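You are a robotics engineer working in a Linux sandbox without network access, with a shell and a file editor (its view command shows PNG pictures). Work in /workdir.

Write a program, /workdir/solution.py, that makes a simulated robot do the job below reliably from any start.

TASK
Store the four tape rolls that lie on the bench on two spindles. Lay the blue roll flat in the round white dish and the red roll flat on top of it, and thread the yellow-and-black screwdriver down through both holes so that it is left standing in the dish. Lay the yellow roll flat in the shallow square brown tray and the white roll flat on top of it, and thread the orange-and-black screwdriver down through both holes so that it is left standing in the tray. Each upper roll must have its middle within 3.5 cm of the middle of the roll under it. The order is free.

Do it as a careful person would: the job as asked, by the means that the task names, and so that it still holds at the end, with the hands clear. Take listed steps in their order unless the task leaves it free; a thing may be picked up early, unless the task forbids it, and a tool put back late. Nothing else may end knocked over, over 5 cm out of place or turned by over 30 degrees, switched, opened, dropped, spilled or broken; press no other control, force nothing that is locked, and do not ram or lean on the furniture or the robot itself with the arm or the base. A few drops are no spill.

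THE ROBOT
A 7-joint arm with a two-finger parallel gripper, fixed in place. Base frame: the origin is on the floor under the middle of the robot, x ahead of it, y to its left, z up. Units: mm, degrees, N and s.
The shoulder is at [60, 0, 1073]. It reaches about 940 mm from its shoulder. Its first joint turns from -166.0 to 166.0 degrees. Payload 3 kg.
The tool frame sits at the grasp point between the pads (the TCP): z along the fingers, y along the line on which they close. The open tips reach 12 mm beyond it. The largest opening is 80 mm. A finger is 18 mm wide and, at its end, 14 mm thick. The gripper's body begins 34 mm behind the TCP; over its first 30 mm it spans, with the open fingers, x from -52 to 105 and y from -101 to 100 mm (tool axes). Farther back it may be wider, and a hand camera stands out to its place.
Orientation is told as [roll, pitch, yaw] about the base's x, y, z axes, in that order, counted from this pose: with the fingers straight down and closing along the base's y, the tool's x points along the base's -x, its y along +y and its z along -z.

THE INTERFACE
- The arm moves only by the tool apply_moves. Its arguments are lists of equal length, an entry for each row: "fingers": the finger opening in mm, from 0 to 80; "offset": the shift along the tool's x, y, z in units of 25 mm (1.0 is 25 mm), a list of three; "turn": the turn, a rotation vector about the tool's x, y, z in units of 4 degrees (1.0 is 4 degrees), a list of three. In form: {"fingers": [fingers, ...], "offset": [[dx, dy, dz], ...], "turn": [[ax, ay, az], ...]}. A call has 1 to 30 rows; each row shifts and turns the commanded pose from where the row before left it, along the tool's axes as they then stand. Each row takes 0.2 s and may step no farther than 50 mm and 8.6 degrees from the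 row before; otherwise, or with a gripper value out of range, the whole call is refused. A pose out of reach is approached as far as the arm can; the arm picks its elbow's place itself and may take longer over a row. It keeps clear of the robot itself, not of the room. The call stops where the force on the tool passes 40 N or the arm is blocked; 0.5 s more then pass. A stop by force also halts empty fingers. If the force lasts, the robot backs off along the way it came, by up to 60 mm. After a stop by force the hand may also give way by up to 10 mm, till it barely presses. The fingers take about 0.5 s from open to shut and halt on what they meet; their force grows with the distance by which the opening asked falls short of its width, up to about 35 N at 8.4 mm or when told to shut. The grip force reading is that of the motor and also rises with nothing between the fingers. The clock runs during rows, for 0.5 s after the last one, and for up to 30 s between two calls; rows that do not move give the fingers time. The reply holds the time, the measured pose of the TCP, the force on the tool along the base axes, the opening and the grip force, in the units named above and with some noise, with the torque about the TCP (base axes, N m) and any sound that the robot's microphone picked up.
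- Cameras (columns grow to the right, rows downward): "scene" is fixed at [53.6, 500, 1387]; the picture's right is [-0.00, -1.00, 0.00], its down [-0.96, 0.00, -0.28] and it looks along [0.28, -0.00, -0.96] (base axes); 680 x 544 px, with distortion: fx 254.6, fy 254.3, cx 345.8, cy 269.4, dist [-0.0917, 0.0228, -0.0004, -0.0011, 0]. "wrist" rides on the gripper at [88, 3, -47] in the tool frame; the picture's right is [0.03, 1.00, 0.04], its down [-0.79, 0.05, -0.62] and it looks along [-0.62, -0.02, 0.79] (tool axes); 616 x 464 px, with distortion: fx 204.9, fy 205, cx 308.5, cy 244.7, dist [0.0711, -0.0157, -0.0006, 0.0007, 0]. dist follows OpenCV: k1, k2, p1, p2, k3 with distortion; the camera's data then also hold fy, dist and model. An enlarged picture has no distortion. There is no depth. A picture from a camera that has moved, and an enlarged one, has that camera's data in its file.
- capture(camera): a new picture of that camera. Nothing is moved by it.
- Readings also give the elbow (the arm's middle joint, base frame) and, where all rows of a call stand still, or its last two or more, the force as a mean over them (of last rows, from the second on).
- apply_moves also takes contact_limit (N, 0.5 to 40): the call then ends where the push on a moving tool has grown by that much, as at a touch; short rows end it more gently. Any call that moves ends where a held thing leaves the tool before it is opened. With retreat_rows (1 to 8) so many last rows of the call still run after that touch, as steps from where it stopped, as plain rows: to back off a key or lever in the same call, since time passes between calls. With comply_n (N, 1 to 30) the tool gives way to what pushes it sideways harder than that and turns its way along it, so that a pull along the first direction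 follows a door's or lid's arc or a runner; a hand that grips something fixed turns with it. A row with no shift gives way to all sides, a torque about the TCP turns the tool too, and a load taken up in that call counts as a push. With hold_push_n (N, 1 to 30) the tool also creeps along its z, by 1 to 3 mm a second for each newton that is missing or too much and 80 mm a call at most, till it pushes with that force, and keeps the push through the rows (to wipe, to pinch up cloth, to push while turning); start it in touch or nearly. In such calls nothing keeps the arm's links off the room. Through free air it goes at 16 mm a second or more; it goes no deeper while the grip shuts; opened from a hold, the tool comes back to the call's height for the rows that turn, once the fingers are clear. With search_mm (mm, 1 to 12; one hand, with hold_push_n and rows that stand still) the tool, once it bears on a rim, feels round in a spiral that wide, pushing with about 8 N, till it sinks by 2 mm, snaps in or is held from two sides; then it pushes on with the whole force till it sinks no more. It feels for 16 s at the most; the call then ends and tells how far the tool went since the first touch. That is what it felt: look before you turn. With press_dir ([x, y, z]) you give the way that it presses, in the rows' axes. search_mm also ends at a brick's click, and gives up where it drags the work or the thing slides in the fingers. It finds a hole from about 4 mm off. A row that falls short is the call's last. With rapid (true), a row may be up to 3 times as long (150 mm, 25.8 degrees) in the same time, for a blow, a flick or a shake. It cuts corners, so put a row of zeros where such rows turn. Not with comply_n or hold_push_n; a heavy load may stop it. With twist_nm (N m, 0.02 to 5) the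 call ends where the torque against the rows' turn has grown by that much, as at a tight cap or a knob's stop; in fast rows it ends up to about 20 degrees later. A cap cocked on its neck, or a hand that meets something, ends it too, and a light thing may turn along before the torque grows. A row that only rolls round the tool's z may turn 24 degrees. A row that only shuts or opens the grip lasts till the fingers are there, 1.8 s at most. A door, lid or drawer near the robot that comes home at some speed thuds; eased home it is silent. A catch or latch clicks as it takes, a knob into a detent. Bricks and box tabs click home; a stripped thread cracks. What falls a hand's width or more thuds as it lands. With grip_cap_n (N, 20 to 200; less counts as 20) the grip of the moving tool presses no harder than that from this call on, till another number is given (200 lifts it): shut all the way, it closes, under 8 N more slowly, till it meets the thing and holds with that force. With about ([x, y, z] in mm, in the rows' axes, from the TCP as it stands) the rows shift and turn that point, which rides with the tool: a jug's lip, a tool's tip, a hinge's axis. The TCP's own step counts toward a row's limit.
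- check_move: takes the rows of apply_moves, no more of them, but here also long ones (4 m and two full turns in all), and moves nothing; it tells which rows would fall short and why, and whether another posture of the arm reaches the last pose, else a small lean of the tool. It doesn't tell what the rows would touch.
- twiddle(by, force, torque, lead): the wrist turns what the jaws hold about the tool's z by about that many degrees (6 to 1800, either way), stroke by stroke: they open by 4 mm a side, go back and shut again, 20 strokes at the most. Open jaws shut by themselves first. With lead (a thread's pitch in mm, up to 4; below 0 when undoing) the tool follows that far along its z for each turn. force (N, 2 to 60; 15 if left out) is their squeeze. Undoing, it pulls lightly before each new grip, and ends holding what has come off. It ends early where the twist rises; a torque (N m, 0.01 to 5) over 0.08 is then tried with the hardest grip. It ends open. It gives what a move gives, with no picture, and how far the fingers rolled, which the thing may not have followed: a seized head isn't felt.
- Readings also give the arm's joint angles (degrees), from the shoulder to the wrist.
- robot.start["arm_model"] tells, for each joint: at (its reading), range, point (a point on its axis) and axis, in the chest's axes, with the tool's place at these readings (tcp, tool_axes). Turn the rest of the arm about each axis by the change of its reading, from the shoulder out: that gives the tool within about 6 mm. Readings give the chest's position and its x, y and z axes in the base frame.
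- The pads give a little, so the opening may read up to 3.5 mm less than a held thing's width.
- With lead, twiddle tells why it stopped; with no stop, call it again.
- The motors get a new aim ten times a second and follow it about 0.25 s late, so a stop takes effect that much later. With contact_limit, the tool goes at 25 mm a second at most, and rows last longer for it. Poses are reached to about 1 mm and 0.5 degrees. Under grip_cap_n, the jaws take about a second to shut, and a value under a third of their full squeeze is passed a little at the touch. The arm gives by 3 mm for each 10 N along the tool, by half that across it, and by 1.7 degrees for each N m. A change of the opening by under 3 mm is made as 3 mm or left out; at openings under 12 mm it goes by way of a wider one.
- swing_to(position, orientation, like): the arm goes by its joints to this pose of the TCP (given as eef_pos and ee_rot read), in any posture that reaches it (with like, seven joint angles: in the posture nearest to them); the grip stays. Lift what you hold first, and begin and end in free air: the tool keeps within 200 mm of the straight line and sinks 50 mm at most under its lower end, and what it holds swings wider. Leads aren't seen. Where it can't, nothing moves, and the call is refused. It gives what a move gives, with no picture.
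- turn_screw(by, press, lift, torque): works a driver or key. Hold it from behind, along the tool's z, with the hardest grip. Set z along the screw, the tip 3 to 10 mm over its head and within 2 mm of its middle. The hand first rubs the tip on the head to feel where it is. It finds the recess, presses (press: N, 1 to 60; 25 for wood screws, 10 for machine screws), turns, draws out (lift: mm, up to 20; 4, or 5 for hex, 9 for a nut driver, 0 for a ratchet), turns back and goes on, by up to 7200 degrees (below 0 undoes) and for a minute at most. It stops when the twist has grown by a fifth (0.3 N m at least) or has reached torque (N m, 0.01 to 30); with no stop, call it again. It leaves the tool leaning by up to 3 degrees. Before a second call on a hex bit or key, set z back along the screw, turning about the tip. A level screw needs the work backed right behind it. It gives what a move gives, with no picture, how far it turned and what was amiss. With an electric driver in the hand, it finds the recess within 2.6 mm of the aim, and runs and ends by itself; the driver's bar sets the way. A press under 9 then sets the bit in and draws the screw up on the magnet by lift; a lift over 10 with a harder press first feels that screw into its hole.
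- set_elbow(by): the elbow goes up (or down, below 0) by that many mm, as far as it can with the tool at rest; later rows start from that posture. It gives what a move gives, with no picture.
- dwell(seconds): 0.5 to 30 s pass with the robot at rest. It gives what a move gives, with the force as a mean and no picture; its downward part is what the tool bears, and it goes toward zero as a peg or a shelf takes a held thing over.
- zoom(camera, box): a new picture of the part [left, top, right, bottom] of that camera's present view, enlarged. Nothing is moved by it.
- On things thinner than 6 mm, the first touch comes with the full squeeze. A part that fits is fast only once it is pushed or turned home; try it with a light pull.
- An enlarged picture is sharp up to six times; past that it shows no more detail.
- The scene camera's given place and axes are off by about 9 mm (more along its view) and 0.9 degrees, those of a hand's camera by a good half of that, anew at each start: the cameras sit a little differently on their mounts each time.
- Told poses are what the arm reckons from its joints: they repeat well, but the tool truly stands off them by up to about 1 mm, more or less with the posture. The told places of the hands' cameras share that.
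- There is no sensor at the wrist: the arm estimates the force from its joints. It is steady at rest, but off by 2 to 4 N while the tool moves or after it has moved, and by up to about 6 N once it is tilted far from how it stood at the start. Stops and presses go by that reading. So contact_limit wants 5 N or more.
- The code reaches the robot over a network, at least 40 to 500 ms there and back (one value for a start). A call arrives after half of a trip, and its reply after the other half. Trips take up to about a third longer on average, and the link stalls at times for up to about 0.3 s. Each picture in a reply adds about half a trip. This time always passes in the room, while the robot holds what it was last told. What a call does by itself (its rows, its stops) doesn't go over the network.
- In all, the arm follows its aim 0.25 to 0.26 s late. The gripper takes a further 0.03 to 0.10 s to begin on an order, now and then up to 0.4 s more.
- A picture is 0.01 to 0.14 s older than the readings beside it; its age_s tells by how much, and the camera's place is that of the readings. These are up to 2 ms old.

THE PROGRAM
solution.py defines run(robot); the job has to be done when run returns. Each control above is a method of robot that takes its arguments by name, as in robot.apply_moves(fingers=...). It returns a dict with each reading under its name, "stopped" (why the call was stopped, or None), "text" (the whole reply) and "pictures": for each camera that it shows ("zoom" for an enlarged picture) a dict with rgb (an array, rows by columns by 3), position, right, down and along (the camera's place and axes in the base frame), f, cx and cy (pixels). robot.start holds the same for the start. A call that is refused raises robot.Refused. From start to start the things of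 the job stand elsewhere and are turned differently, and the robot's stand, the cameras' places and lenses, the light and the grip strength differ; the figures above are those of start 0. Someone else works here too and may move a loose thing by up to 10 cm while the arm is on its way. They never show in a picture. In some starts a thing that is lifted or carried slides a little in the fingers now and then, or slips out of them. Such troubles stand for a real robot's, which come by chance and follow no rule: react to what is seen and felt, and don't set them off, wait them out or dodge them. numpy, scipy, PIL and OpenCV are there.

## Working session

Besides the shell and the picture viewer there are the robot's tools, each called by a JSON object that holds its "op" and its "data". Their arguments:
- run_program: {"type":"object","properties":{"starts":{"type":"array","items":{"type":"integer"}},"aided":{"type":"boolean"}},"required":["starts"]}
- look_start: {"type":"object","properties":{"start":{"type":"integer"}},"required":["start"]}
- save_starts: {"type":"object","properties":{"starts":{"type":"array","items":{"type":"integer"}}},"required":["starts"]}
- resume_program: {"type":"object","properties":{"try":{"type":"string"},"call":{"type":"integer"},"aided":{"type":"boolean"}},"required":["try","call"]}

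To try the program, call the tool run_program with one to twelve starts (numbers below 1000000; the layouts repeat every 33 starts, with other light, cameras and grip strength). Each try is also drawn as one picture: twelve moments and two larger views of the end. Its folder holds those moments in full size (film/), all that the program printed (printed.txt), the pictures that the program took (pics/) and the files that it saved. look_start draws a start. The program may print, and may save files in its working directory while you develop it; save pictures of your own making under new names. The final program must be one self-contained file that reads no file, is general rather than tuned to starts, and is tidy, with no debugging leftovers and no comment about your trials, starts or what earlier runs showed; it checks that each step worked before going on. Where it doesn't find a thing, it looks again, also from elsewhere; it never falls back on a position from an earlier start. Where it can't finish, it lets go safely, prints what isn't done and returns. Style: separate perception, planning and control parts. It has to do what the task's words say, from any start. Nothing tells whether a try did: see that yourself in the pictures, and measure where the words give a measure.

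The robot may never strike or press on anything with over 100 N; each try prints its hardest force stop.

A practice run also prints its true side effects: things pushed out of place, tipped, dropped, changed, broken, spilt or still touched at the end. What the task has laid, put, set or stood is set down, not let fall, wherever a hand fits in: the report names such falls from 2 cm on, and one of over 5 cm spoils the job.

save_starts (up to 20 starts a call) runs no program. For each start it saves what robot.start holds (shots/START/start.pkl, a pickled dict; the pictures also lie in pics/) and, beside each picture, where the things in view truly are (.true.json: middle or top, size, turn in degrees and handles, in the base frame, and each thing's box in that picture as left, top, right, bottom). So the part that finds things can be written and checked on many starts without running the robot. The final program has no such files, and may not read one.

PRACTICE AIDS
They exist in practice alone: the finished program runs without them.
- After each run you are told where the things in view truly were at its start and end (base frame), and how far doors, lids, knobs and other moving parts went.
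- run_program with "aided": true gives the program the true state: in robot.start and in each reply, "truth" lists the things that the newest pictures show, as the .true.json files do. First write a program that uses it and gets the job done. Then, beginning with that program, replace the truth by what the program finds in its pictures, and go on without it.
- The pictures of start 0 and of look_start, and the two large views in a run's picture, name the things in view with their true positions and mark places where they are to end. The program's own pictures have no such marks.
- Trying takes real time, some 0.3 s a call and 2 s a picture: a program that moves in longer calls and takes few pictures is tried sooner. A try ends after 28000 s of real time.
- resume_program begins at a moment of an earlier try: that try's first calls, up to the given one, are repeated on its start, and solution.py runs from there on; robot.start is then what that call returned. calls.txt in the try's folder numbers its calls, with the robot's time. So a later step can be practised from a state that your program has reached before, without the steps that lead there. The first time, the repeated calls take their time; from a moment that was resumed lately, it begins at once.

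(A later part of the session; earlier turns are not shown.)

```bash
cd /workdir && cat src/f_job.py
```

```text
# ======================================================================================
# The job
# ======================================================================================

STATION_SPACING = 29.0      # in azimuth, between the places from which the bench is surveyed
CALIBRATION_VIEWS = ((-70, 0, 20), (10, 0, -25), (95, 0, -22), (170, 25, 0))    # yaw, pitch, roll
ORDER = ("blue roll", "yellow roll", "white roll", "red roll", *DRIVERS)   # the taller stack is finished last
MOST_ATTEMPTS = 10          # for each thing


class Observer:
    """Takes the hand camera to where it sees what the job needs to know."""

    def __init__(self, arm, scene, planner):
        self.arm, self.scene, self.planner = arm, scene, planner
        self.azimuth = planner.kinematics.azimuth
        azimuths = self.azimuth(arm.pose) + STATION_SPACING * np.arange(-9, 10)
        self.stations = list(azimuths[np.abs(azimuths) < 140])

    def travel(self, pose):
        self.arm.move(*self.planner.route(pose))

    def view(self):
        """A new view; it also tells how the load lies in the fingers, and leaves out what that hides."""
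        shot = self.arm.shot()
        if self.arm.load:
            name, held = self.arm.load
            between_fingers = self.scene.view(Shot(shot.picture, shot.screens[:1]))
            if name in ROLLS:
                self.arm.load = Load(name, refit_held_roll(name, held, self.arm.frame, between_fingers))
            elif driver_has_slid(name, held, self.arm.frame, between_fingers):
                raise Slid(f"the {name} has slid in the fingers")
            shot.screens.append(outline(name, self.arm.frame @ self.arm.load.frame))
        return self.scene.view(shot)

    def straighten_arm(self):
        if self.arm.twisted():
            with suppress(Setback):
                self.travel(self.planner.rest_pose())
                self.arm.untwist()

    # ---- at the beginning ----

    def survey(self):
        """Finds the bench, the things and the tall obstacles, and calibrates the camera."""
        self.arm.opening = 0.0
        series = self._visit_stations()
        if not self.scene.things:
            raise Setback("none of the things is to be seen")
        self.straighten_arm()
        self.scene.calibrate([shots[0] for shots in series] + self._slanted_shots())
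        self.scene.take_stock(series)

    def _visit_stations(self):
        """A series of shots from each station that is near a thing; from further ones while any is missing."""
        waiting, series, first = list(self.stations), [], self.azimuth(self.arm.pose)
        while waiting:
            found = np.array([self.azimuth(middle_of(*thing)) for thing in self.scene.things.items()] or [first])
            near = [station for station in waiting if np.abs(found - station).min() < 0.7 * STATION_SPACING]
            if not near and len(self.scene.things) == len(THINGS):
                break
            station = min(near or waiting,
                          key=lambda station: abs(station - (self.azimuth(self.arm.pose) if near else found.mean())))
            waiting.remove(station)
            with suppress(Setback):
                series.append([self._shot_from(pose) for pose in self.planner.station(station)])
                self.scene.add_station(series[-1])
        return series

    def _slanted_shots(self):
        middles = np.array([middle_of(*thing) for thing in self.scene.things.items() if thing[0] in ROUND_THINGS])
        if not len(middles):
            return []
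        target = min(middles, key=lambda middle: np.linalg.norm(middles - middle, axis=1).mean()
                     + level_distance(middle, self.planner.kinematics.shoulder))
        shots = []
        for yaw, pitch, roll in CALIBRATION_VIEWS:
            with suppress(Setback):
                yaws = self.azimuth(target) + yaw + np.array([0, -15, 15, -30, 30])
                shots.append(self._shot_from(self.planner.viewpoint(target, 220, yaws, [pitch], roll, limit=150)))
        return shots

    def _shot_from(self, pose):
        self.travel(pose)
        return self.arm.shot()

    # ---- during the work ----

    def look_at(self, target, yaws=None):
        if self.arm.load and self.arm.load.name in DRIVERS:
            self.travel(self.planner.viewpoint(target, 240, yaws, (50, 30, 10)))
        else:
            self.travel(self.planner.viewpoint(target, 170, yaws, (-15, -5, 5)))
        return self.view()

    def find(self, name):
        """Searches for a thing that isn't where it was: round that place, then all over the bench."""
        self.scene.forget(name)
        place = self.arm.pose[:3]
        if self.scene.last_seen[name]:
            place = np.append(middle_of(name, self.scene.last_seen[name])[:2], self.scene.bench + 100)
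            for turned in (-40, 40, 120):
                with suppress(Setback):
                    view = self.look_at(place, self.azimuth(place) + turned + np.array([0, -15, 15]))
                    if self.scene.update(name, view, radius=200.0):
                        return
        for station in sorted(self.stations, key=lambda station: abs(station - self.azimuth(place)))[:6]:
            with suppress(Setback):
                self.travel(self.planner.station(station)[0])
                view = self.view()
                if self.scene.update(name, view, ahead_of(view), SURVEY_RADIUS):
                    return
        raise Setback(f"the {name} is nowhere to be seen")

    def watch(self, name, view=None):
        """Looks at a thing until it is seen at rest; returns whether it is still where it was."""
        first = self.scene.things[name]
        for _ in range(8):
            before = self.scene.things[name]
            if not self.scene.update(name, view or self.view()):
                self.find(name)
                return False
            if displacement(name, before, self.scene.things[name]) < 6:
                break
            view = None
        return displacement(name, first, self.scene.things[name]) < 6


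class Job:
    """Brings one thing after the other to its place, and looks to see that it is there."""

    def __init__(self, robot):
        self.arm = Arm(robot)
        self.scene = Scene(robot.start["pictures"]["scene"]["position"], self.arm.pose[2] - 200)
        self.planner = Planner(Kinematics(robot.start), self.scene, self.arm)
        self.observer = Observer(self.arm, self.scene, self.planner)
        self.attempts = Counter()

    def run(self):
        self.observer.survey()
        while name := self._next() or self._next_after_inspection():
            self.attempts[name] += 1
            note('STEP', name, self.attempts[name])  #DEV
            self._attempt(self._bring, name)

    def finish(self):
        """Leaves the hand empty and clear; returns the things that are not in their places."""
        for step in (self._put_aside, self._lower_and_let_go):
            if self.arm.load:
                self._attempt(step)
        self._attempt(self._stand_back)
        return [name for name in ORDER if not self.scene.in_place(name)]

    def _next(self):
        for name in ORDER:
            ready = BELOW[name] not in BELOW or self.scene.in_place(BELOW[name])
            if ready and not self.scene.in_place(name) and self.attempts[name] < MOST_ATTEMPTS:
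                return name
        return None

    def _next_after_inspection(self):
        for spindle in reversed(SPINDLES):
            self._attempt(self._inspect, spindle)
        return self._next()

    def _attempt(self, step, *arguments):
        try:
            step(*arguments)
        except Slipped as slip:
            print(f"Setback: {slip}.")
            note('SLIP', slip)  #DEV
            self.scene.forget(slip.name, slip.frame)
        except Slid as slide:
            print(f"Setback: {slide}.")
            note('SLIP', slide)  #DEV
        except Setback as setback:
            print(f"Setback: {setback}.")
            note('SETBACK', setback, self.arm.pose.round())  #DEV
            if step != self._back_off:
                self._attempt(self._back_off)

    def _back_off(self):
        if self.arm.pose[2] < self.scene.bench + 330:
            self.arm.feel(shifted(self.arm.pose, 50 * UP - 10 * heading(self.observer.azimuth(self.arm.pose))), force=10)

    def _stand_back(self):
        self.observer.travel(self.planner.station(self.observer.azimuth(self.arm.pose))[0])

    def _inspect(self, spindle):
        """Looks at what can be seen of a spindle: its top roll and its screwdriver."""
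        stack = [name for name in spindle[:3] if self.scene.in_place(name)]
        if stack and not self.arm.load:
            self.arm.opening = 0.0
            target, view = middle_of(stack[-1], self.scene.things[stack[-1]]) + 20 * UP, None
            if self.scene.in_place(spindle.driver):
                driver = self.scene.things[spindle.driver]
                target = driver.place([60, 0, 0])
                with suppress(OutOfReach):              # best not from where its butt points
                    view = self.observer.look_at(target, bearing(-driver.axes[:, 0]) + np.arange(-80, 81, 20))
            view = view or self.observer.look_at(target)
            for name in (stack[-1], spindle.driver):
                if self.scene.in_place(name) and not self.observer.watch(name, view):
                    view = None

    def _bring(self, name):
        if self.arm.load:
            self._put_aside()
        for needed in (BELOW[name], name):
            if needed not in self.scene.things:
                self.observer.find(needed)
        if self.scene.in_place(name):
            return
        for other in dict.fromkeys(self.scene.lying_on(name) + self.scene.lying_on(BELOW[name])):
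            if other != name:
                self._clear_away(other)
        if name in ROLLS:
            self._pick_up_roll(name)
            self._lay(name)
        else:
            self._pick_up_driver(name)
            self._thread(name)

    # ---- taking ----

    def _pick_up(self, name, plan):
        self.observer.straighten_arm()
        way_out = self._seize(name, plan)
        axis = (self.arm.frame @ self.arm.load.frame).axes[:, 0]
        if name in DRIVERS and dip(axis) > 35:
            way_out = [shifted(self.arm.pose, -140 * axis)]
        if self.arm.feel(*way_out, force=12):
            raise Setback(f"the {name} has caught on something")

    def _pick_up_roll(self, name):
        """If there is no good grip on the roll where it lies, it is first drawn into the open."""
        for limit in (350, 450) if self.scene.on_bench(name) else ():
            with suppress(OutOfReach):
                self._pick_up(name, partial(self.planner.roll_grip, limit=limit))
                return
            with suppress(OutOfReach):
                self._tug(name)
        self._pick_up(name, self.planner.roll_grip)

    def _pick_up_driver(self, name):
        if not self.scene.on_bench(name) and self.scene.berths[DRIVERS]:
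            self._clear_away(name)
        try:
            self._pick_up(name, self.planner.driver_grip)
        except OutOfReach:
            self._fetch(name)
            self._pick_up(name, self.planner.driver_grip)

    def _clear_away(self, name):
        self._pick_up(name, self.planner.roll_grip if name in ROLLS else self.planner.driver_fetch)
        self._put_aside()

    def _approach(self, name, plan, shut=False):
        """Goes to just over a thing, following it if it moves; returns the plan's poses for where it lies then."""
        things = self.scene.things
        for _ in range(6):
            planned, poses = things[name], plan(name)
            self.arm.opening = 0.0 if shut else grip_sizes(name, planned.local(poses[-1, :3])[0])[1]
            self.observer.travel(poses[0])
            if self.observer.watch(name):
                self.arm.move(corrected(poses[1], name, planned, things[name]), stride=20)
                if self.observer.watch(name):
                    return [corrected(pose, name, planned, things[name]) for pose in poses]
        raise Setback(f"the {name} does not stay where it is")

    def _tug(self, name):
        _, above, hooked, pulled, raised = self._approach(name, self.planner.roll_tug, shut=True)
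        self.arm.feel(above, hooked, stride=4, force=9)
        if np.linalg.norm(self.arm.pose[:3] - hooked[:3]) > 4:
            self.arm.move(above, stride=18)
            raise Setback(f"the fingers have missed the hole of the {name}")
        self.arm.feel(pulled, force=10)
        self.scene.things[name] = Frame((self.arm.pose[:3] - hooked[:3]) * [0.9, 0.9, 0]) @ self.scene.things[name]
        self.arm.move(self.arm.pose + raised - pulled, stride=10)

    def _seize(self, name, plan):
        """Comes down on a thing and closes the fingers on it; returns the way back."""
        arm, things = self.arm, self.scene.things
        look, above, grip = self._approach(name, plan)
        thickness, opening = grip_sizes(name, things[name].local(grip[:3])[0])
        arm.feel(above, grip, stride=4)
        if np.linalg.norm(arm.pose[:3] - grip[:3]) < 4:
            arm.grip(0.0)
            if abs(arm.width - thickness) < thickness / 4 + 2.5:
                arm.load = Load(name, arm.frame.inverse() @ things[name])
                self.scene.take(name)
                return above, look
            note('width', arm.width)  #DEV
            arm.grip(opening)
        arm.move(above, look, stride=18)
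        raise Setback(f"the fingers have missed the {name}")

    def _fetch(self, name):
        """Shifts a screwdriver to where it can be gripped for threading."""
        self._seize(name, self.planner.driver_fetch)
        self.arm.feel(*self.planner.driver_shift(), force=10)
        self._set_down(shifted(self.arm.pose, -8 * UP))

    # ---- leaving ----

    def _let_go(self):
        (name, held), self.arm.load = self.arm.load, None
        self.scene.things[name] = self.arm.frame @ held
        self.arm.grip(self.arm.width + 11)

    def _lay(self, name):
        self.observer.view()
        for _ in range(6):
            self._check_below(name)
            self.observer.travel(self.planner.laying())
            if self.observer.watch(BELOW[name]):
                break
        else:
            raise Setback(f"the {BELOW[name]} does not stay where it is")
        arm = self.arm
        pose = self.planner.flat_pose(Frame(self.scene.seat(name)), arm.pose[3])
        arm.move(shifted(pose, 42 * UP), stride=18)
        if arm.feel(shifted(pose, 8 * UP)):
            raise Setback(f"something is in the way of the {name}")
        self._set_down(pose)

    def _check_below(self, name):
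        if not self.scene.in_place(BELOW[name]):
            raise Setback(f"the {BELOW[name]} is no longer in its place")

    def _put_aside(self):
        over, lying_there = self.planner.putting_aside()
        self.observer.travel(over)
        touched = self.arm.feel(shifted(lying_there, 18 * UP))
        self._set_down(self.arm.pose if touched else lying_there)

    def _set_down(self, pose):
        """Goes the last few millimetres, lets go, withdraws and sees how the thing lies."""
        arm, name = self.arm, self.arm.load.name
        touched = arm.feel(shifted(pose, 0.3 * UP), stride=1.5, force=5)
        note('down', touched, (arm.pose - pose).round(1))  #DEV
        self._let_go()
        arm.move(shifted(arm.pose, 80 * (UP if name in ROLLS else -arm.frame.axes[:, 2])), stride=20)
        self.observer.watch(name)

    def _lower_and_let_go(self):
        self.arm.feel(shifted(self.arm.pose, (self.scene.bench - self.arm.pose[2]) * UP), force=6)
        self._let_go()
        self.arm.move(shifted(self.arm.pose, -60 * self.arm.frame.axes[:, 2]), stride=15)

    def _thread(self, name):
        self.observer.view()
        for _ in range(6):
            self._check_below(name)
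            yaws = self.planner.threading()[0, 3] + np.arange(-75, 46, 15)
            if self.observer.watch(BELOW[name], self.observer.look_at(self.scene.bore(name)[1], yaws)):
                break
        else:
            raise Setback(f"the {BELOW[name]} does not stay where it is")
        arm = self.arm
        over, standing, leant, *away = self.planner.threading()
        self.observer.travel(over)
        self.observer.view()
        if arm.feel(shifted(standing, 14 * UP)) or not arm.feel(shifted(standing, -10 * UP), stride=1.5, force=5):
            arm.move(over, stride=15)
            raise Setback(f"the {name} has missed the floor under the holes")
        note('down', (arm.pose - standing).round(1))  #DEV
        arm.move(shifted(leant, (arm.pose[2] - standing[2] - 0.8) * UP), stride=4)     # the tip stays on the floor
        self._let_go()
        arm.grip(DRIVER_RELEASE)
        arm.move(*away, stride=15)
        self._inspect(SPINDLE_OF[name])


def run(robot):
    job = Job(robot)
    try:
        job.run()
    except Exception as error:      # whatever it is, the hand is still to be emptied and taken clear
        print(f"The job cannot go on: {error}.")
        note(traceback.format_exc())  #DEV
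    missing = job.finish()
    print("Not in place: " + ", ".join(missing) + "." if missing else "Both spindles are complete.")
```

```bash
cd /workdir && cat src/b4_scene.py src/e_ctrl.py src/c_kin.py
```

```text
# ---- calibration ----

def fit_mount(marks, bench):
    """The hand camera's true mount and the bench's height.

    Each mark is the name of a round thing, a view, and where that view puts the middle of its rim.
    """
    landmarks, rays = [], []
    for name, view, point in marks:
        near = [k for k, (other, place) in enumerate(landmarks) if other == name and level_distance(place, point) < 32]
        rays.append((near[0] if near else len(landmarks), SEAT_HEIGHT[name], view.told, unit(view.camera.local(point))))
        if not near:
            landmarks.append((name, point))

    def misses(x):
        mount, places = Frame(x[:3], turn(x[3:6])), x[7:].reshape(-1, 2)
        return np.concatenate([x[:3] / 15, x[3:6] / 1.3, [(x[6] - bench) / 40]]
                              + [np.cross(ray, (told @ mount).local([*places[k], x[6] + height]))
                                 for k, height, told, ray in rays])

    x = np.concatenate([np.zeros(6), [bench], *(place[:2] for _, place in landmarks)])
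    for loss in ("soft_l1", "cauchy"):
        x = least_squares(misses, x, loss=loss, f_scale=0.8).x
    note('calib', len(marks), x[:7].round(2), np.percentile(abs(misses(x)[7:]), [50, 90, 100]).round(2))  #DEV
    return Frame(x[:3], turn(x[3:6])), float(x[6])


# ---- what is known of the bench ----

# The least score at which a thing counts as seen; plain things have more look-alikes.
CREDIBLE = {**dict.fromkeys(THINGS, 0.25), **dict.fromkeys(DRIVERS, 0.3), "white roll": 0.45, DISH: 0.5, TRAY: 0.38}
SURVEY_RADIUS = 400.0       # of what a survey's view covers
CLUTTER_HEIGHT = 45.0       # allowed for anywhere on the bench; what is much taller is mapped


def outline(name, frame, margin=2.0):
    """The corners of a convex body round a roll or a screwdriver's handle."""
    if name in ROLLS:
        rings = [circle(ROLL_RADIUS + margin, height, 24)[0] for height in (-margin, ROLL_HEIGHT + margin)]
    else:
        rings = [circle(radius + margin, share * HANDLE_LENGTH[name], 12)[0][:, ::-1] for share, radius in HANDLE_PROFILE]
    return frame.place(np.vstack(rings))


def ahead_of(view):
    """The middle of what a survey's view covers, at the camera's height."""
    return view.camera.origin + 230 * heading(bearing(view.camera.axes[:, 2]))


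def middle_of(name, frame):
    """The point of a thing to look at."""
    return frame.place([HANDLE_LENGTH[name] * 0.8, 0, 0] if name in DRIVERS else SEAT_HEIGHT[name] * UP)


def displacement(name, before, after):
    """How far the part of the thing that has gone farthest lies from where it was."""
    if name in DRIVERS:
        ends = np.outer([0, HANDLE_LENGTH[name]], heading(0.0))
        return float(np.linalg.norm(before.place(ends) - after.place(ends), axis=1).max())
    return float(np.linalg.norm(middle_of(name, before) - middle_of(name, after)))


def merit(sighting):
    return sighting.score * min(sighting.seen / 0.7, 1.0) ** 2


def refit_held_roll(name, held, tool, view):
    """How a held roll lies in the tool's frame now; as before, unless the view shows otherwise."""
    guesses = (tool @ Frame(sunk * UP, turn([0, tipped, 0])) @ held
               for sunk, tipped in product((0, 6, 12, 19, -6), (0, -7, 7, -14, 14, -22, 22)))
    kept, *slid = (rate(name, fit(name, guess, view, BETWEEN_PADS, tool), view, held=True) for guess in guesses)
    best = max(slid, key=merit)
    if merit(best) < merit(kept) + 0.15:
        best = kept
    note_held(name, tool, held, best)  #DEV
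    return tool.inverse() @ best.frame if best.score > 0.3 else held


def driver_has_slid(name, held, tool, view):
    """Only the butt of a held screwdriver is in view: it tells that it has slid, but not how."""
    sighting = rate(name, fit(name, tool @ held, view, SHIFT, tool), view, held=True)
    butt = tool.place(held.origin)
    sunk = np.cross(unit(butt - view.camera.origin), sighting.frame.origin - butt) @ tool.axes[:, 1]
    note(' butt', name, round(sighting.score, 2), round(sunk, 1))  #DEV
    return sighting.score < 0.12 or abs(sunk) > 3.3


def front_edge(surface):
    """The frame on the edge of the bench nearest to the robot, with x across the bench."""
    normals = heading(np.arange(0.0, 360.0, 2.0))
    distances = np.percentile(surface @ normals.T, 1.0, axis=0)
    best = np.argmax(distances)
    return Frame(distances[best] * normals[best], turn(bearing(normals[best]) * UP))


class Scene:
    """Where the bench, the things of the job and the tall obstacles have been seen."""

    def __init__(self, fixed_camera, bench):
        self.mount = Frame(0 * UP)
        self.bench = bench
        self.front = None
        self.things = {}
        self.last_seen = {}                     # of things that have been picked up or lost from sight
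        self.best_shots = {}                    # of the survey, each with its merit and bench height
        self.berths = {ROLLS: [], DRIVERS: []}  # where such things lay on the bench, so that there is room for one
        self.fixtures = np.array(fixed_camera) + 20.0 * np.array(list(product((-1, 1), repeat=3)))
        self.tall = cKDTree(self.fixtures)

    def view(self, shot):
        return View(shot, self.mount)

    def add_station(self, shots):
        """Takes in the bench's height and the things that these shots show better than any before."""
        views = [self.view(shot) for shot in shots]
        points = stereo_points(views)
        middle = ahead_of(views[0])
        points = points[np.hypot(*(points - middle).T[:2]) < SURVEY_RADIUS]
        if len(points) < 300:
            return
        middle[2] = commonest_height(points)
        note('station', middle.round(), len(points))  #DEV
        for name in THINGS:
            for sighting in search(name, views[0], middle, SURVEY_RADIUS):
                if merit(sighting) > self.best_shots.get(name, [CREDIBLE[name]])[0]:
                    self.things[name], self.best_shots[name] = sighting.frame, (merit(sighting), shots[0], middle[2])
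                    note_seen(name, sighting)  #DEV
        if self.best_shots:
            self.bench = np.median([height for _, _, height in self.best_shots.values()])
        self._map_obstacles(points)

    def calibrate(self, shots):
        marks = []
        for view, name in product(map(self.view, shots), set(ROUND_THINGS) & set(self.things)):
            for rough in sorted(search(name, view, self.things[name].origin, 60.0), key=merit)[-1:]:
                sighting = rate(name, fit(name, rough.frame, view, SHIFT), view)
                middle = middle_of(name, sighting.frame)
                if sighting.seen > 0.9 and sighting.score > 0.45 and unit(view.camera.origin - middle)[2] > 0.55:
                    marks.append((name, view, middle))
        self.mount, self.bench = fit_mount(marks, self.bench)

    def take_stock(self, series):
        """Goes through the survey's shots again with the calibrated camera."""
        self.tall = cKDTree(self.fixtures)
        clouds = [stereo_points([self.view(shot) for shot in shots]) for shots in series]
        for points in clouds:
            self._map_obstacles(points)
        points = np.vstack(clouds)
        self.front = front_edge(thinned(points[np.abs(points[:, 2] - self.bench) < 5] * [1, 1, 0], 12.0, 10))
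        note('front', self.front.origin.round(), round(bearing(self.front.origin)))  #DEV
        for name in self.best_shots:
            self.forget(name)
        for name, (_, shot, _) in self.best_shots.items():
            if self.update(name, self.view(shot), radius=60.0):
                self._note_berth(name)

    def _map_obstacles(self, points):
        tall = obstacle_points(points[points[:, 2] > self.bench + CLUTTER_HEIGHT + 25])
        self.tall = cKDTree(np.vstack([self.tall.data, tall]))

    def forget(self, name, hint=None):
        frame = self.things.pop(name, None)
        self.last_seen[name] = hint or frame or self.last_seen.get(name)

    def take(self, name):
        """Notes that the thing is in the hand now."""
        self._note_berth(name)
        self.forget(name)

    def _note_berth(self, name):
        if name in BELOW and self.on_bench(name):
            frame, berths = self.things[name], self.berths[kind_of(name)]
            berths[:] = [berth for berth in berths if displacement(name, berth, frame) > 20] + [frame]

    def on_bench(self, name):
        frame = self.things[name]
        return frame.tilt() < 12 and frame.origin[2] < lying(name, self.bench * UP).origin[2] + 12

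    def seat(self, name):
        """Where the middle of a roll's underside belongs."""
        return middle_of(BELOW[name], self.things[BELOW[name]])

    def bore(self, name):
        """For a screwdriver: the middle of the floor inside its rolls, and of their upper rim."""
        spindle = SPINDLE_OF[name]
        floor = np.append(self.things[spindle.lower].origin[:2], self.bench + FLOOR_HEIGHT[spindle.holder])
        return floor, middle_of(spindle.upper, self.things[spindle.upper])

    def in_place(self, name):
        """Whether the thing, and all that belongs under it, is where the job wants it."""
        if name not in self.things or name not in BELOW:
            return name in self.things
        if not self.in_place(BELOW[name]):
            return False
        frame = self.things[name]
        if name in ROLLS:
            offset = frame.origin - self.seat(name)
            return (np.hypot(*offset[:2]) < (12 if BELOW[name] == DISH else 28) and abs(offset[2]) < 8
                    and frame.tilt() < 7)
        floor, rim = self.bore(name)
        tip = frame.place([DRIVER_LENGTH[name], 0, 0])
        return (level_distance(tip, floor) < BORE_RADIUS and abs(tip[2] - floor[2]) < 15
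                and np.hypot(*frame.local(rim)[1:]) < BORE_RADIUS + 5 and -frame.axes[2, 0] > np.cos(np.radians(28)))

    def lying_on(self, name):
        """The things that lie or stand on this one, from the top down."""
        if name in DRIVERS or name not in self.things:
            return []
        middle = middle_of(name, self.things[name])
        others = {other: middle_of(other, frame) for other, frame in self.things.items()}
        return sorted((other for other, place in others.items()
                       if level_distance(place, middle) < 70 and place[2] > middle[2] + 25),
                      key=lambda other: -others[other][2])

    def _level(self, name, place):
        """The height nearest to `place` at which the thing could be lying flat."""
        levels = np.zeros(1)
        if name in ROLLS:
            in_tray = TRAY in self.things and level_distance(place, self.things[TRAY].origin) < 35
            levels = np.add.outer([SEAT_HEIGHT[TRAY] * in_tray, DISH_HEIGHT], [0, ROLL_HEIGHT]).ravel()
        return self.bench + levels[np.argmin(np.abs(self.bench + levels - place[2]))]

    def _settled(self, name, frame, view):
        """The thing fitted from that frame on: lying flat, unless the picture clearly shows otherwise."""
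        free = rate(name, fit(name, frame, view, ANY_MOTION if name in BELOW else SLIDE_AND_SPIN), view)
        eye, middle = view.camera.origin, middle_of(name, free.frame)
        flat = lying(name, self._level(name, free.frame.origin) * UP, bearing(free.frame.axes[:, 0]))
        wanted = middle_of(name, flat)
        flat.origin += eye + (middle - eye) * (wanted[2] - eye[2]) / (middle[2] - eye[2]) - wanted
        flat = rate(name, fit(name, flat, view, SLIDE_AND_SPIN), view)
        return free if free.seen > 0.6 and free.score > 1.25 * flat.score + 0.05 else flat

    def _search(self, name, view, middle, radius):
        levels = range(0, 73, 24) if name in ROLLS else range(0, 121, 30) if name in DRIVERS else [0]
        rough = [sighting for level in levels
                 for sighting in search(name, view, np.append(middle[:2], self.bench + level), radius)]
        sightings = [self._settled(name, sighting.frame, view) for sighting in sorted(rough, key=merit)[-3:]]
        if name in DRIVERS and self.in_place(BELOW[name]) and level_distance(middle, self.bore(name)[1]) < radius:
            sightings.append(search_standing(name, view, *self.bore(name)))
        return max(sightings, key=merit, default=None)

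    def update(self, name, view, middle=None, radius=130.0):
        """Looks for the thing where it was, then round `middle`; returns whether it has been seen."""
        before = self.things.get(name)
        view = view.without([outline(other, self.things[other]) for other in self.lying_on(name)])
        if middle is None:
            middle = middle_of(name, before or self.last_seen[name])
        best = self._search(name, view, middle, radius)
        if best and merit(best) < CREDIBLE[name]:
            best = None
        if before:
            again = rate(name, fit(name, before, view, SLIDE_AND_SPIN), view)
            note(' again', name, round(again.score, 2), round(again.seen, 2), round(displacement(name, before, again.frame), 1), 'best', best and '%.2f %.2f' % (best.score, best.seen))  #DEV
            if (again.seen > 0.2 and again.score > CREDIBLE[name] and displacement(name, before, again.frame) < 5
                    and not (best and merit(best) > 0.8 * again.score)):
                best = again
        if best:
            self._put(name, best.frame, view)
        note_seen(name, best)  #DEV
        return bool(best)

    def _put(self, name, frame, view):
        """A roll that has been moved and still lies as high has taken along what bears it."""
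        stacked = name in ROLLS and self.in_place(name)
        before, self.things[name] = self.things.get(name), frame
        if stacked and level_distance(frame.origin, before.origin) > 22 and abs(frame.origin - before.origin)[2] < 5:
            if BELOW[name] == TRAY:
                self.update(TRAY, view)
            else:
                self._put(BELOW[name], Frame((frame.origin - before.origin) * [1, 1, 0]) @ self.things[BELOW[name]], view)


# ======================================================================================
# Control
# ======================================================================================

class Slipped(Exception):
    """The held thing has left the fingers; `frame` is where it was last."""

    def __init__(self, name, frame):
        super().__init__(f"the {name} has slipped out of the fingers")
        self.name, self.frame = name, frame


class Slid(Exception):
    """The held thing no longer lies in the fingers as it must."""


class Arm:
    """The robot's calls, in terms of tool poses."""

    def __init__(self, robot):
        self.robot = robot
        self.load = None
        self._read(robot.start, 0.0)
        self.opening = min(self.width, 80.0)

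    def _read(self, reply, near_yaw):
        axes = Rotation.from_euler("xyz", reply["ee_rot"], degrees=True).as_matrix() @ FINGERS_DOWN
        self.frame = Frame(reply["eef_pos"], axes)
        self.pose = frame_pose(self.frame, near_yaw)
        self.joints = np.array(reply["joint angles"], float)
        self.width = float(reply["width"])

    def _call(self, control, near_yaw, **arguments):
        """Returns why the robot stopped, if it did."""
        try:
            reply = control(**arguments)
        except self.robot.Refused as refusal:
            raise Setback(f"a move was refused: {refusal}") from refusal
        self._read(reply, near_yaw)
        return reply["stopped"]

    def _apply(self, poses, **options):
        """One call with a row for each pose."""
        frames = [self.frame, *map(pose_frame, poses)]
        steps = [here.inverse() @ there for here, there in zip(frames, frames[1:])]
        return self._call(self.robot.apply_moves, (self.pose[3] + poses[-1][3]) / 2,
                          fingers=[float(self.opening)] * len(steps),
                          offset=[(step.origin / 25).tolist() for step in steps],
                          turn=[(Rotation.from_matrix(step.axes).as_rotvec(degrees=True) / 4).tolist() for step in steps],
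                          **options)

    def _follow(self, waypoints, stride, **options):
        """Along straight lines, `stride` mm a row; returns why the robot stopped, if it did."""
        poses, start, stopped = [], self.pose, None
        for goal in waypoints:
            change = goal - start
            rows = int(max(np.linalg.norm(change[:3]) / stride, np.abs(change[3:]).sum() / min(8.0, stride / 4 + 1))) + 1
            poses += [start + change * (row + 1) / rows for row in range(rows)]
            start = goal
        while poses and not stopped:
            stopped, poses = self._apply(poses[:30], **options), poses[30:]
            if self.load and stopped:
                self.pause(0.5)
            self._check_load()
        return stopped

    def _check_load(self):
        if self.load and self.width < 1.5:
            (name, held), self.load = self.load, None
            raise Slipped(name, self.frame @ held)

    def move(self, *waypoints, stride=None):
        """Through free air."""
        stopped = self._follow(waypoints, stride or (25.0 if self.load else 40.0))
        if stopped:
            raise Setback(f"a move was cut short: {stopped}")
        if np.abs(self.pose - waypoints[-1]).max() > 6:
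            raise Setback("the arm fell short of a pose")

    def feel(self, *waypoints, stride=5.0, force=7.0):
        """Slowly, stopping at a touch; returns whether there was one."""
        return bool(self._follow(waypoints, stride, contact_limit=force))

    def pause(self, seconds):
        self._call(self.robot.dwell, self.pose[3], seconds=seconds)

    def twisted(self):
        """Whether the arm has drifted into a posture in which it would soon meet the ends of its joints."""
        return self.joints[1] < 0 or abs(self.joints[2]) > 35

    def untwist(self):
        """Raises the elbow and turns the upper arm straight, with the tool at rest."""
        self._call(self.robot.set_elbow, self.pose[3], by=300)
        if abs(self.joints[2]) > 110:       # from there, with the elbow at its highest, the swing would wind it further
            self._call(self.robot.set_elbow, self.pose[3], by=-6)
        note('untwist', self.joints, self.pose.round())  #DEV
        swivel, lean, twist, *others = self.joints.tolist()
        self._call(self.robot.swing_to, self.pose[3], position=self.frame.origin.tolist(),
                   orientation=Rotation.from_matrix(self.frame.axes @ FINGERS_DOWN).as_euler("xyz", degrees=True).tolist(),
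                   like=[wrap(swivel + twist), float(lean * np.cos(np.radians(twist))), 0.0, *others])
        note('untwisted', self.joints, self.pose.round())  #DEV

    def grip(self, opening):
        self.opening = opening
        self._apply([self.pose] * 3)

    def shot(self):
        """A picture of the hand camera, with the palm and the fingers as its screens."""
        picture = self.robot.capture(camera="wrist")["pictures"]["wrist"]
        screens = [[(x, y, z) for y in (-100, 100) for x, z in ((-52, -36), (-18, -33), (18, -35), (30, -50), (-52, -50))]]
        for side in (-1, 1):
            screens.append([(x, side * (self.width / 2 + y), z) for x in (-11, 11)
                            for y, z in ((-2, 14), (15, 14), (29, -34), (-2, -34))])
        return Shot(picture, [self.frame.place(corners) for corners in screens])


# ======================================================================================
# Planning
# ======================================================================================

class Kinematics:
    """The arm's model, evaluated for many postures at once."""

    def __init__(self, start):
        model = start["arm_model"]
        chest = Frame(start["chest position"], np.array(start["chest axes"]).T)
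        self.home = np.array(model["at"])
        self.limits = np.array(model["range"])
        self.points = chest.place(model["point"])
        self.axes = unit(np.array(model["axis"]) @ chest.axes.T)
        self.tool = chest @ Frame(model["tcp"], np.array(model["tool_axes"]).T)
        self.shoulder, elbow, wrist = self.points[[0, 3, 5]]
        bend = np.degrees(np.arccos(unit(elbow - self.shoulder) @ unit(wrist - elbow)))
        self.limits[3, 0] = self.home[3] - bend + 2.0      # the elbow never goes past straight

    def azimuth(self, point):
        return bearing(np.asarray(point[:3]) - self.shoulder)

    def forward(self, joints):
        """Tool positions, tool axes, joint points and joint axes of postures [n, 7]."""
        rotation = np.tile(np.eye(3), (len(joints), 1, 1))
        shift = np.zeros((len(joints), 3))
        points, axes = [], []
        for point, axis, angle in zip(self.points, self.axes, (joints - self.home).T):
            points.append(rotation @ point + shift)
            axes.append(rotation @ axis)
            rotation = rotation @ turn(angle[:, None] * axis)
            shift = points[-1] - rotation @ point
        return (rotation @ self.tool.origin + shift, rotation @ self.tool.axes,
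                np.stack(points, 1), np.stack(axes, 1))

    def follow(self, joints, poses):
        """Postures reached from `joints` by the least motion, and by how much each falls short."""
        lever = 200.0
        wanted = pose_axes(poses)
        for rounds_left in (3, 2, 1, 0):
            position, axes, joint_points, joint_axes = self.forward(joints)
            twist = Rotation.from_matrix(wanted @ axes.transpose(0, 2, 1)).as_rotvec()
            error = np.hstack([poses[:, :3] - position, lever * twist])
            if not rounds_left:
                break
            jacobian = np.concatenate([np.cross(joint_axes, position[:, None] - joint_points),
                                       lever * joint_axes], 2)
            normal = jacobian.transpose(0, 2, 1) @ jacobian + 60.0 * np.eye(6)
            step = np.degrees(jacobian @ np.linalg.solve(normal, error[..., None]))[..., 0]
            step /= np.maximum(np.abs(step).max(1, keepdims=True) / 15.0, 1.0)
            joints = np.clip(joints + step, *self.limits.T)
        return joints, np.linalg.norm(error, axis=1)

    def room(self, joints):
        """How far each posture is from the nearest end of a joint's range, the straight elbow aside."""
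        room = np.abs(joints[..., None] - self.limits)
        room[:, 3, 0] = np.inf
        return room.min((1, 2))

    def wrist_and_forearm(self, joints):
        """Spheres [n, m, 4] round the wrist and forearm, and the reach that is left in the arm."""
        _, _, points, axes = self.forward(joints)
        elbow, wrist, along, side = points[:, 3], points[:, 5], axes[:, 4], axes[:, 5]
        layout = np.array([(0, 0, 58), (0, 45, 58), (0, 85, 56), (70, 80, 54), (140, 55, 58),
                           (210, 15, 66), (290, 0, 66)], float)
        centres = (wrist[:, None] - layout[:, :1] * along[:, None] + layout[:, 1:2] * side[:, None])
        radii = np.broadcast_to(layout[:, 2:], centres.shape[:2] + (1,))
        spare = (np.linalg.norm(elbow - self.shoulder, axis=1) + np.linalg.norm(wrist - elbow, axis=1)
                 - np.linalg.norm(wrist - self.shoulder, axis=1))
        return np.concatenate([centres, radii], 2), spare
```

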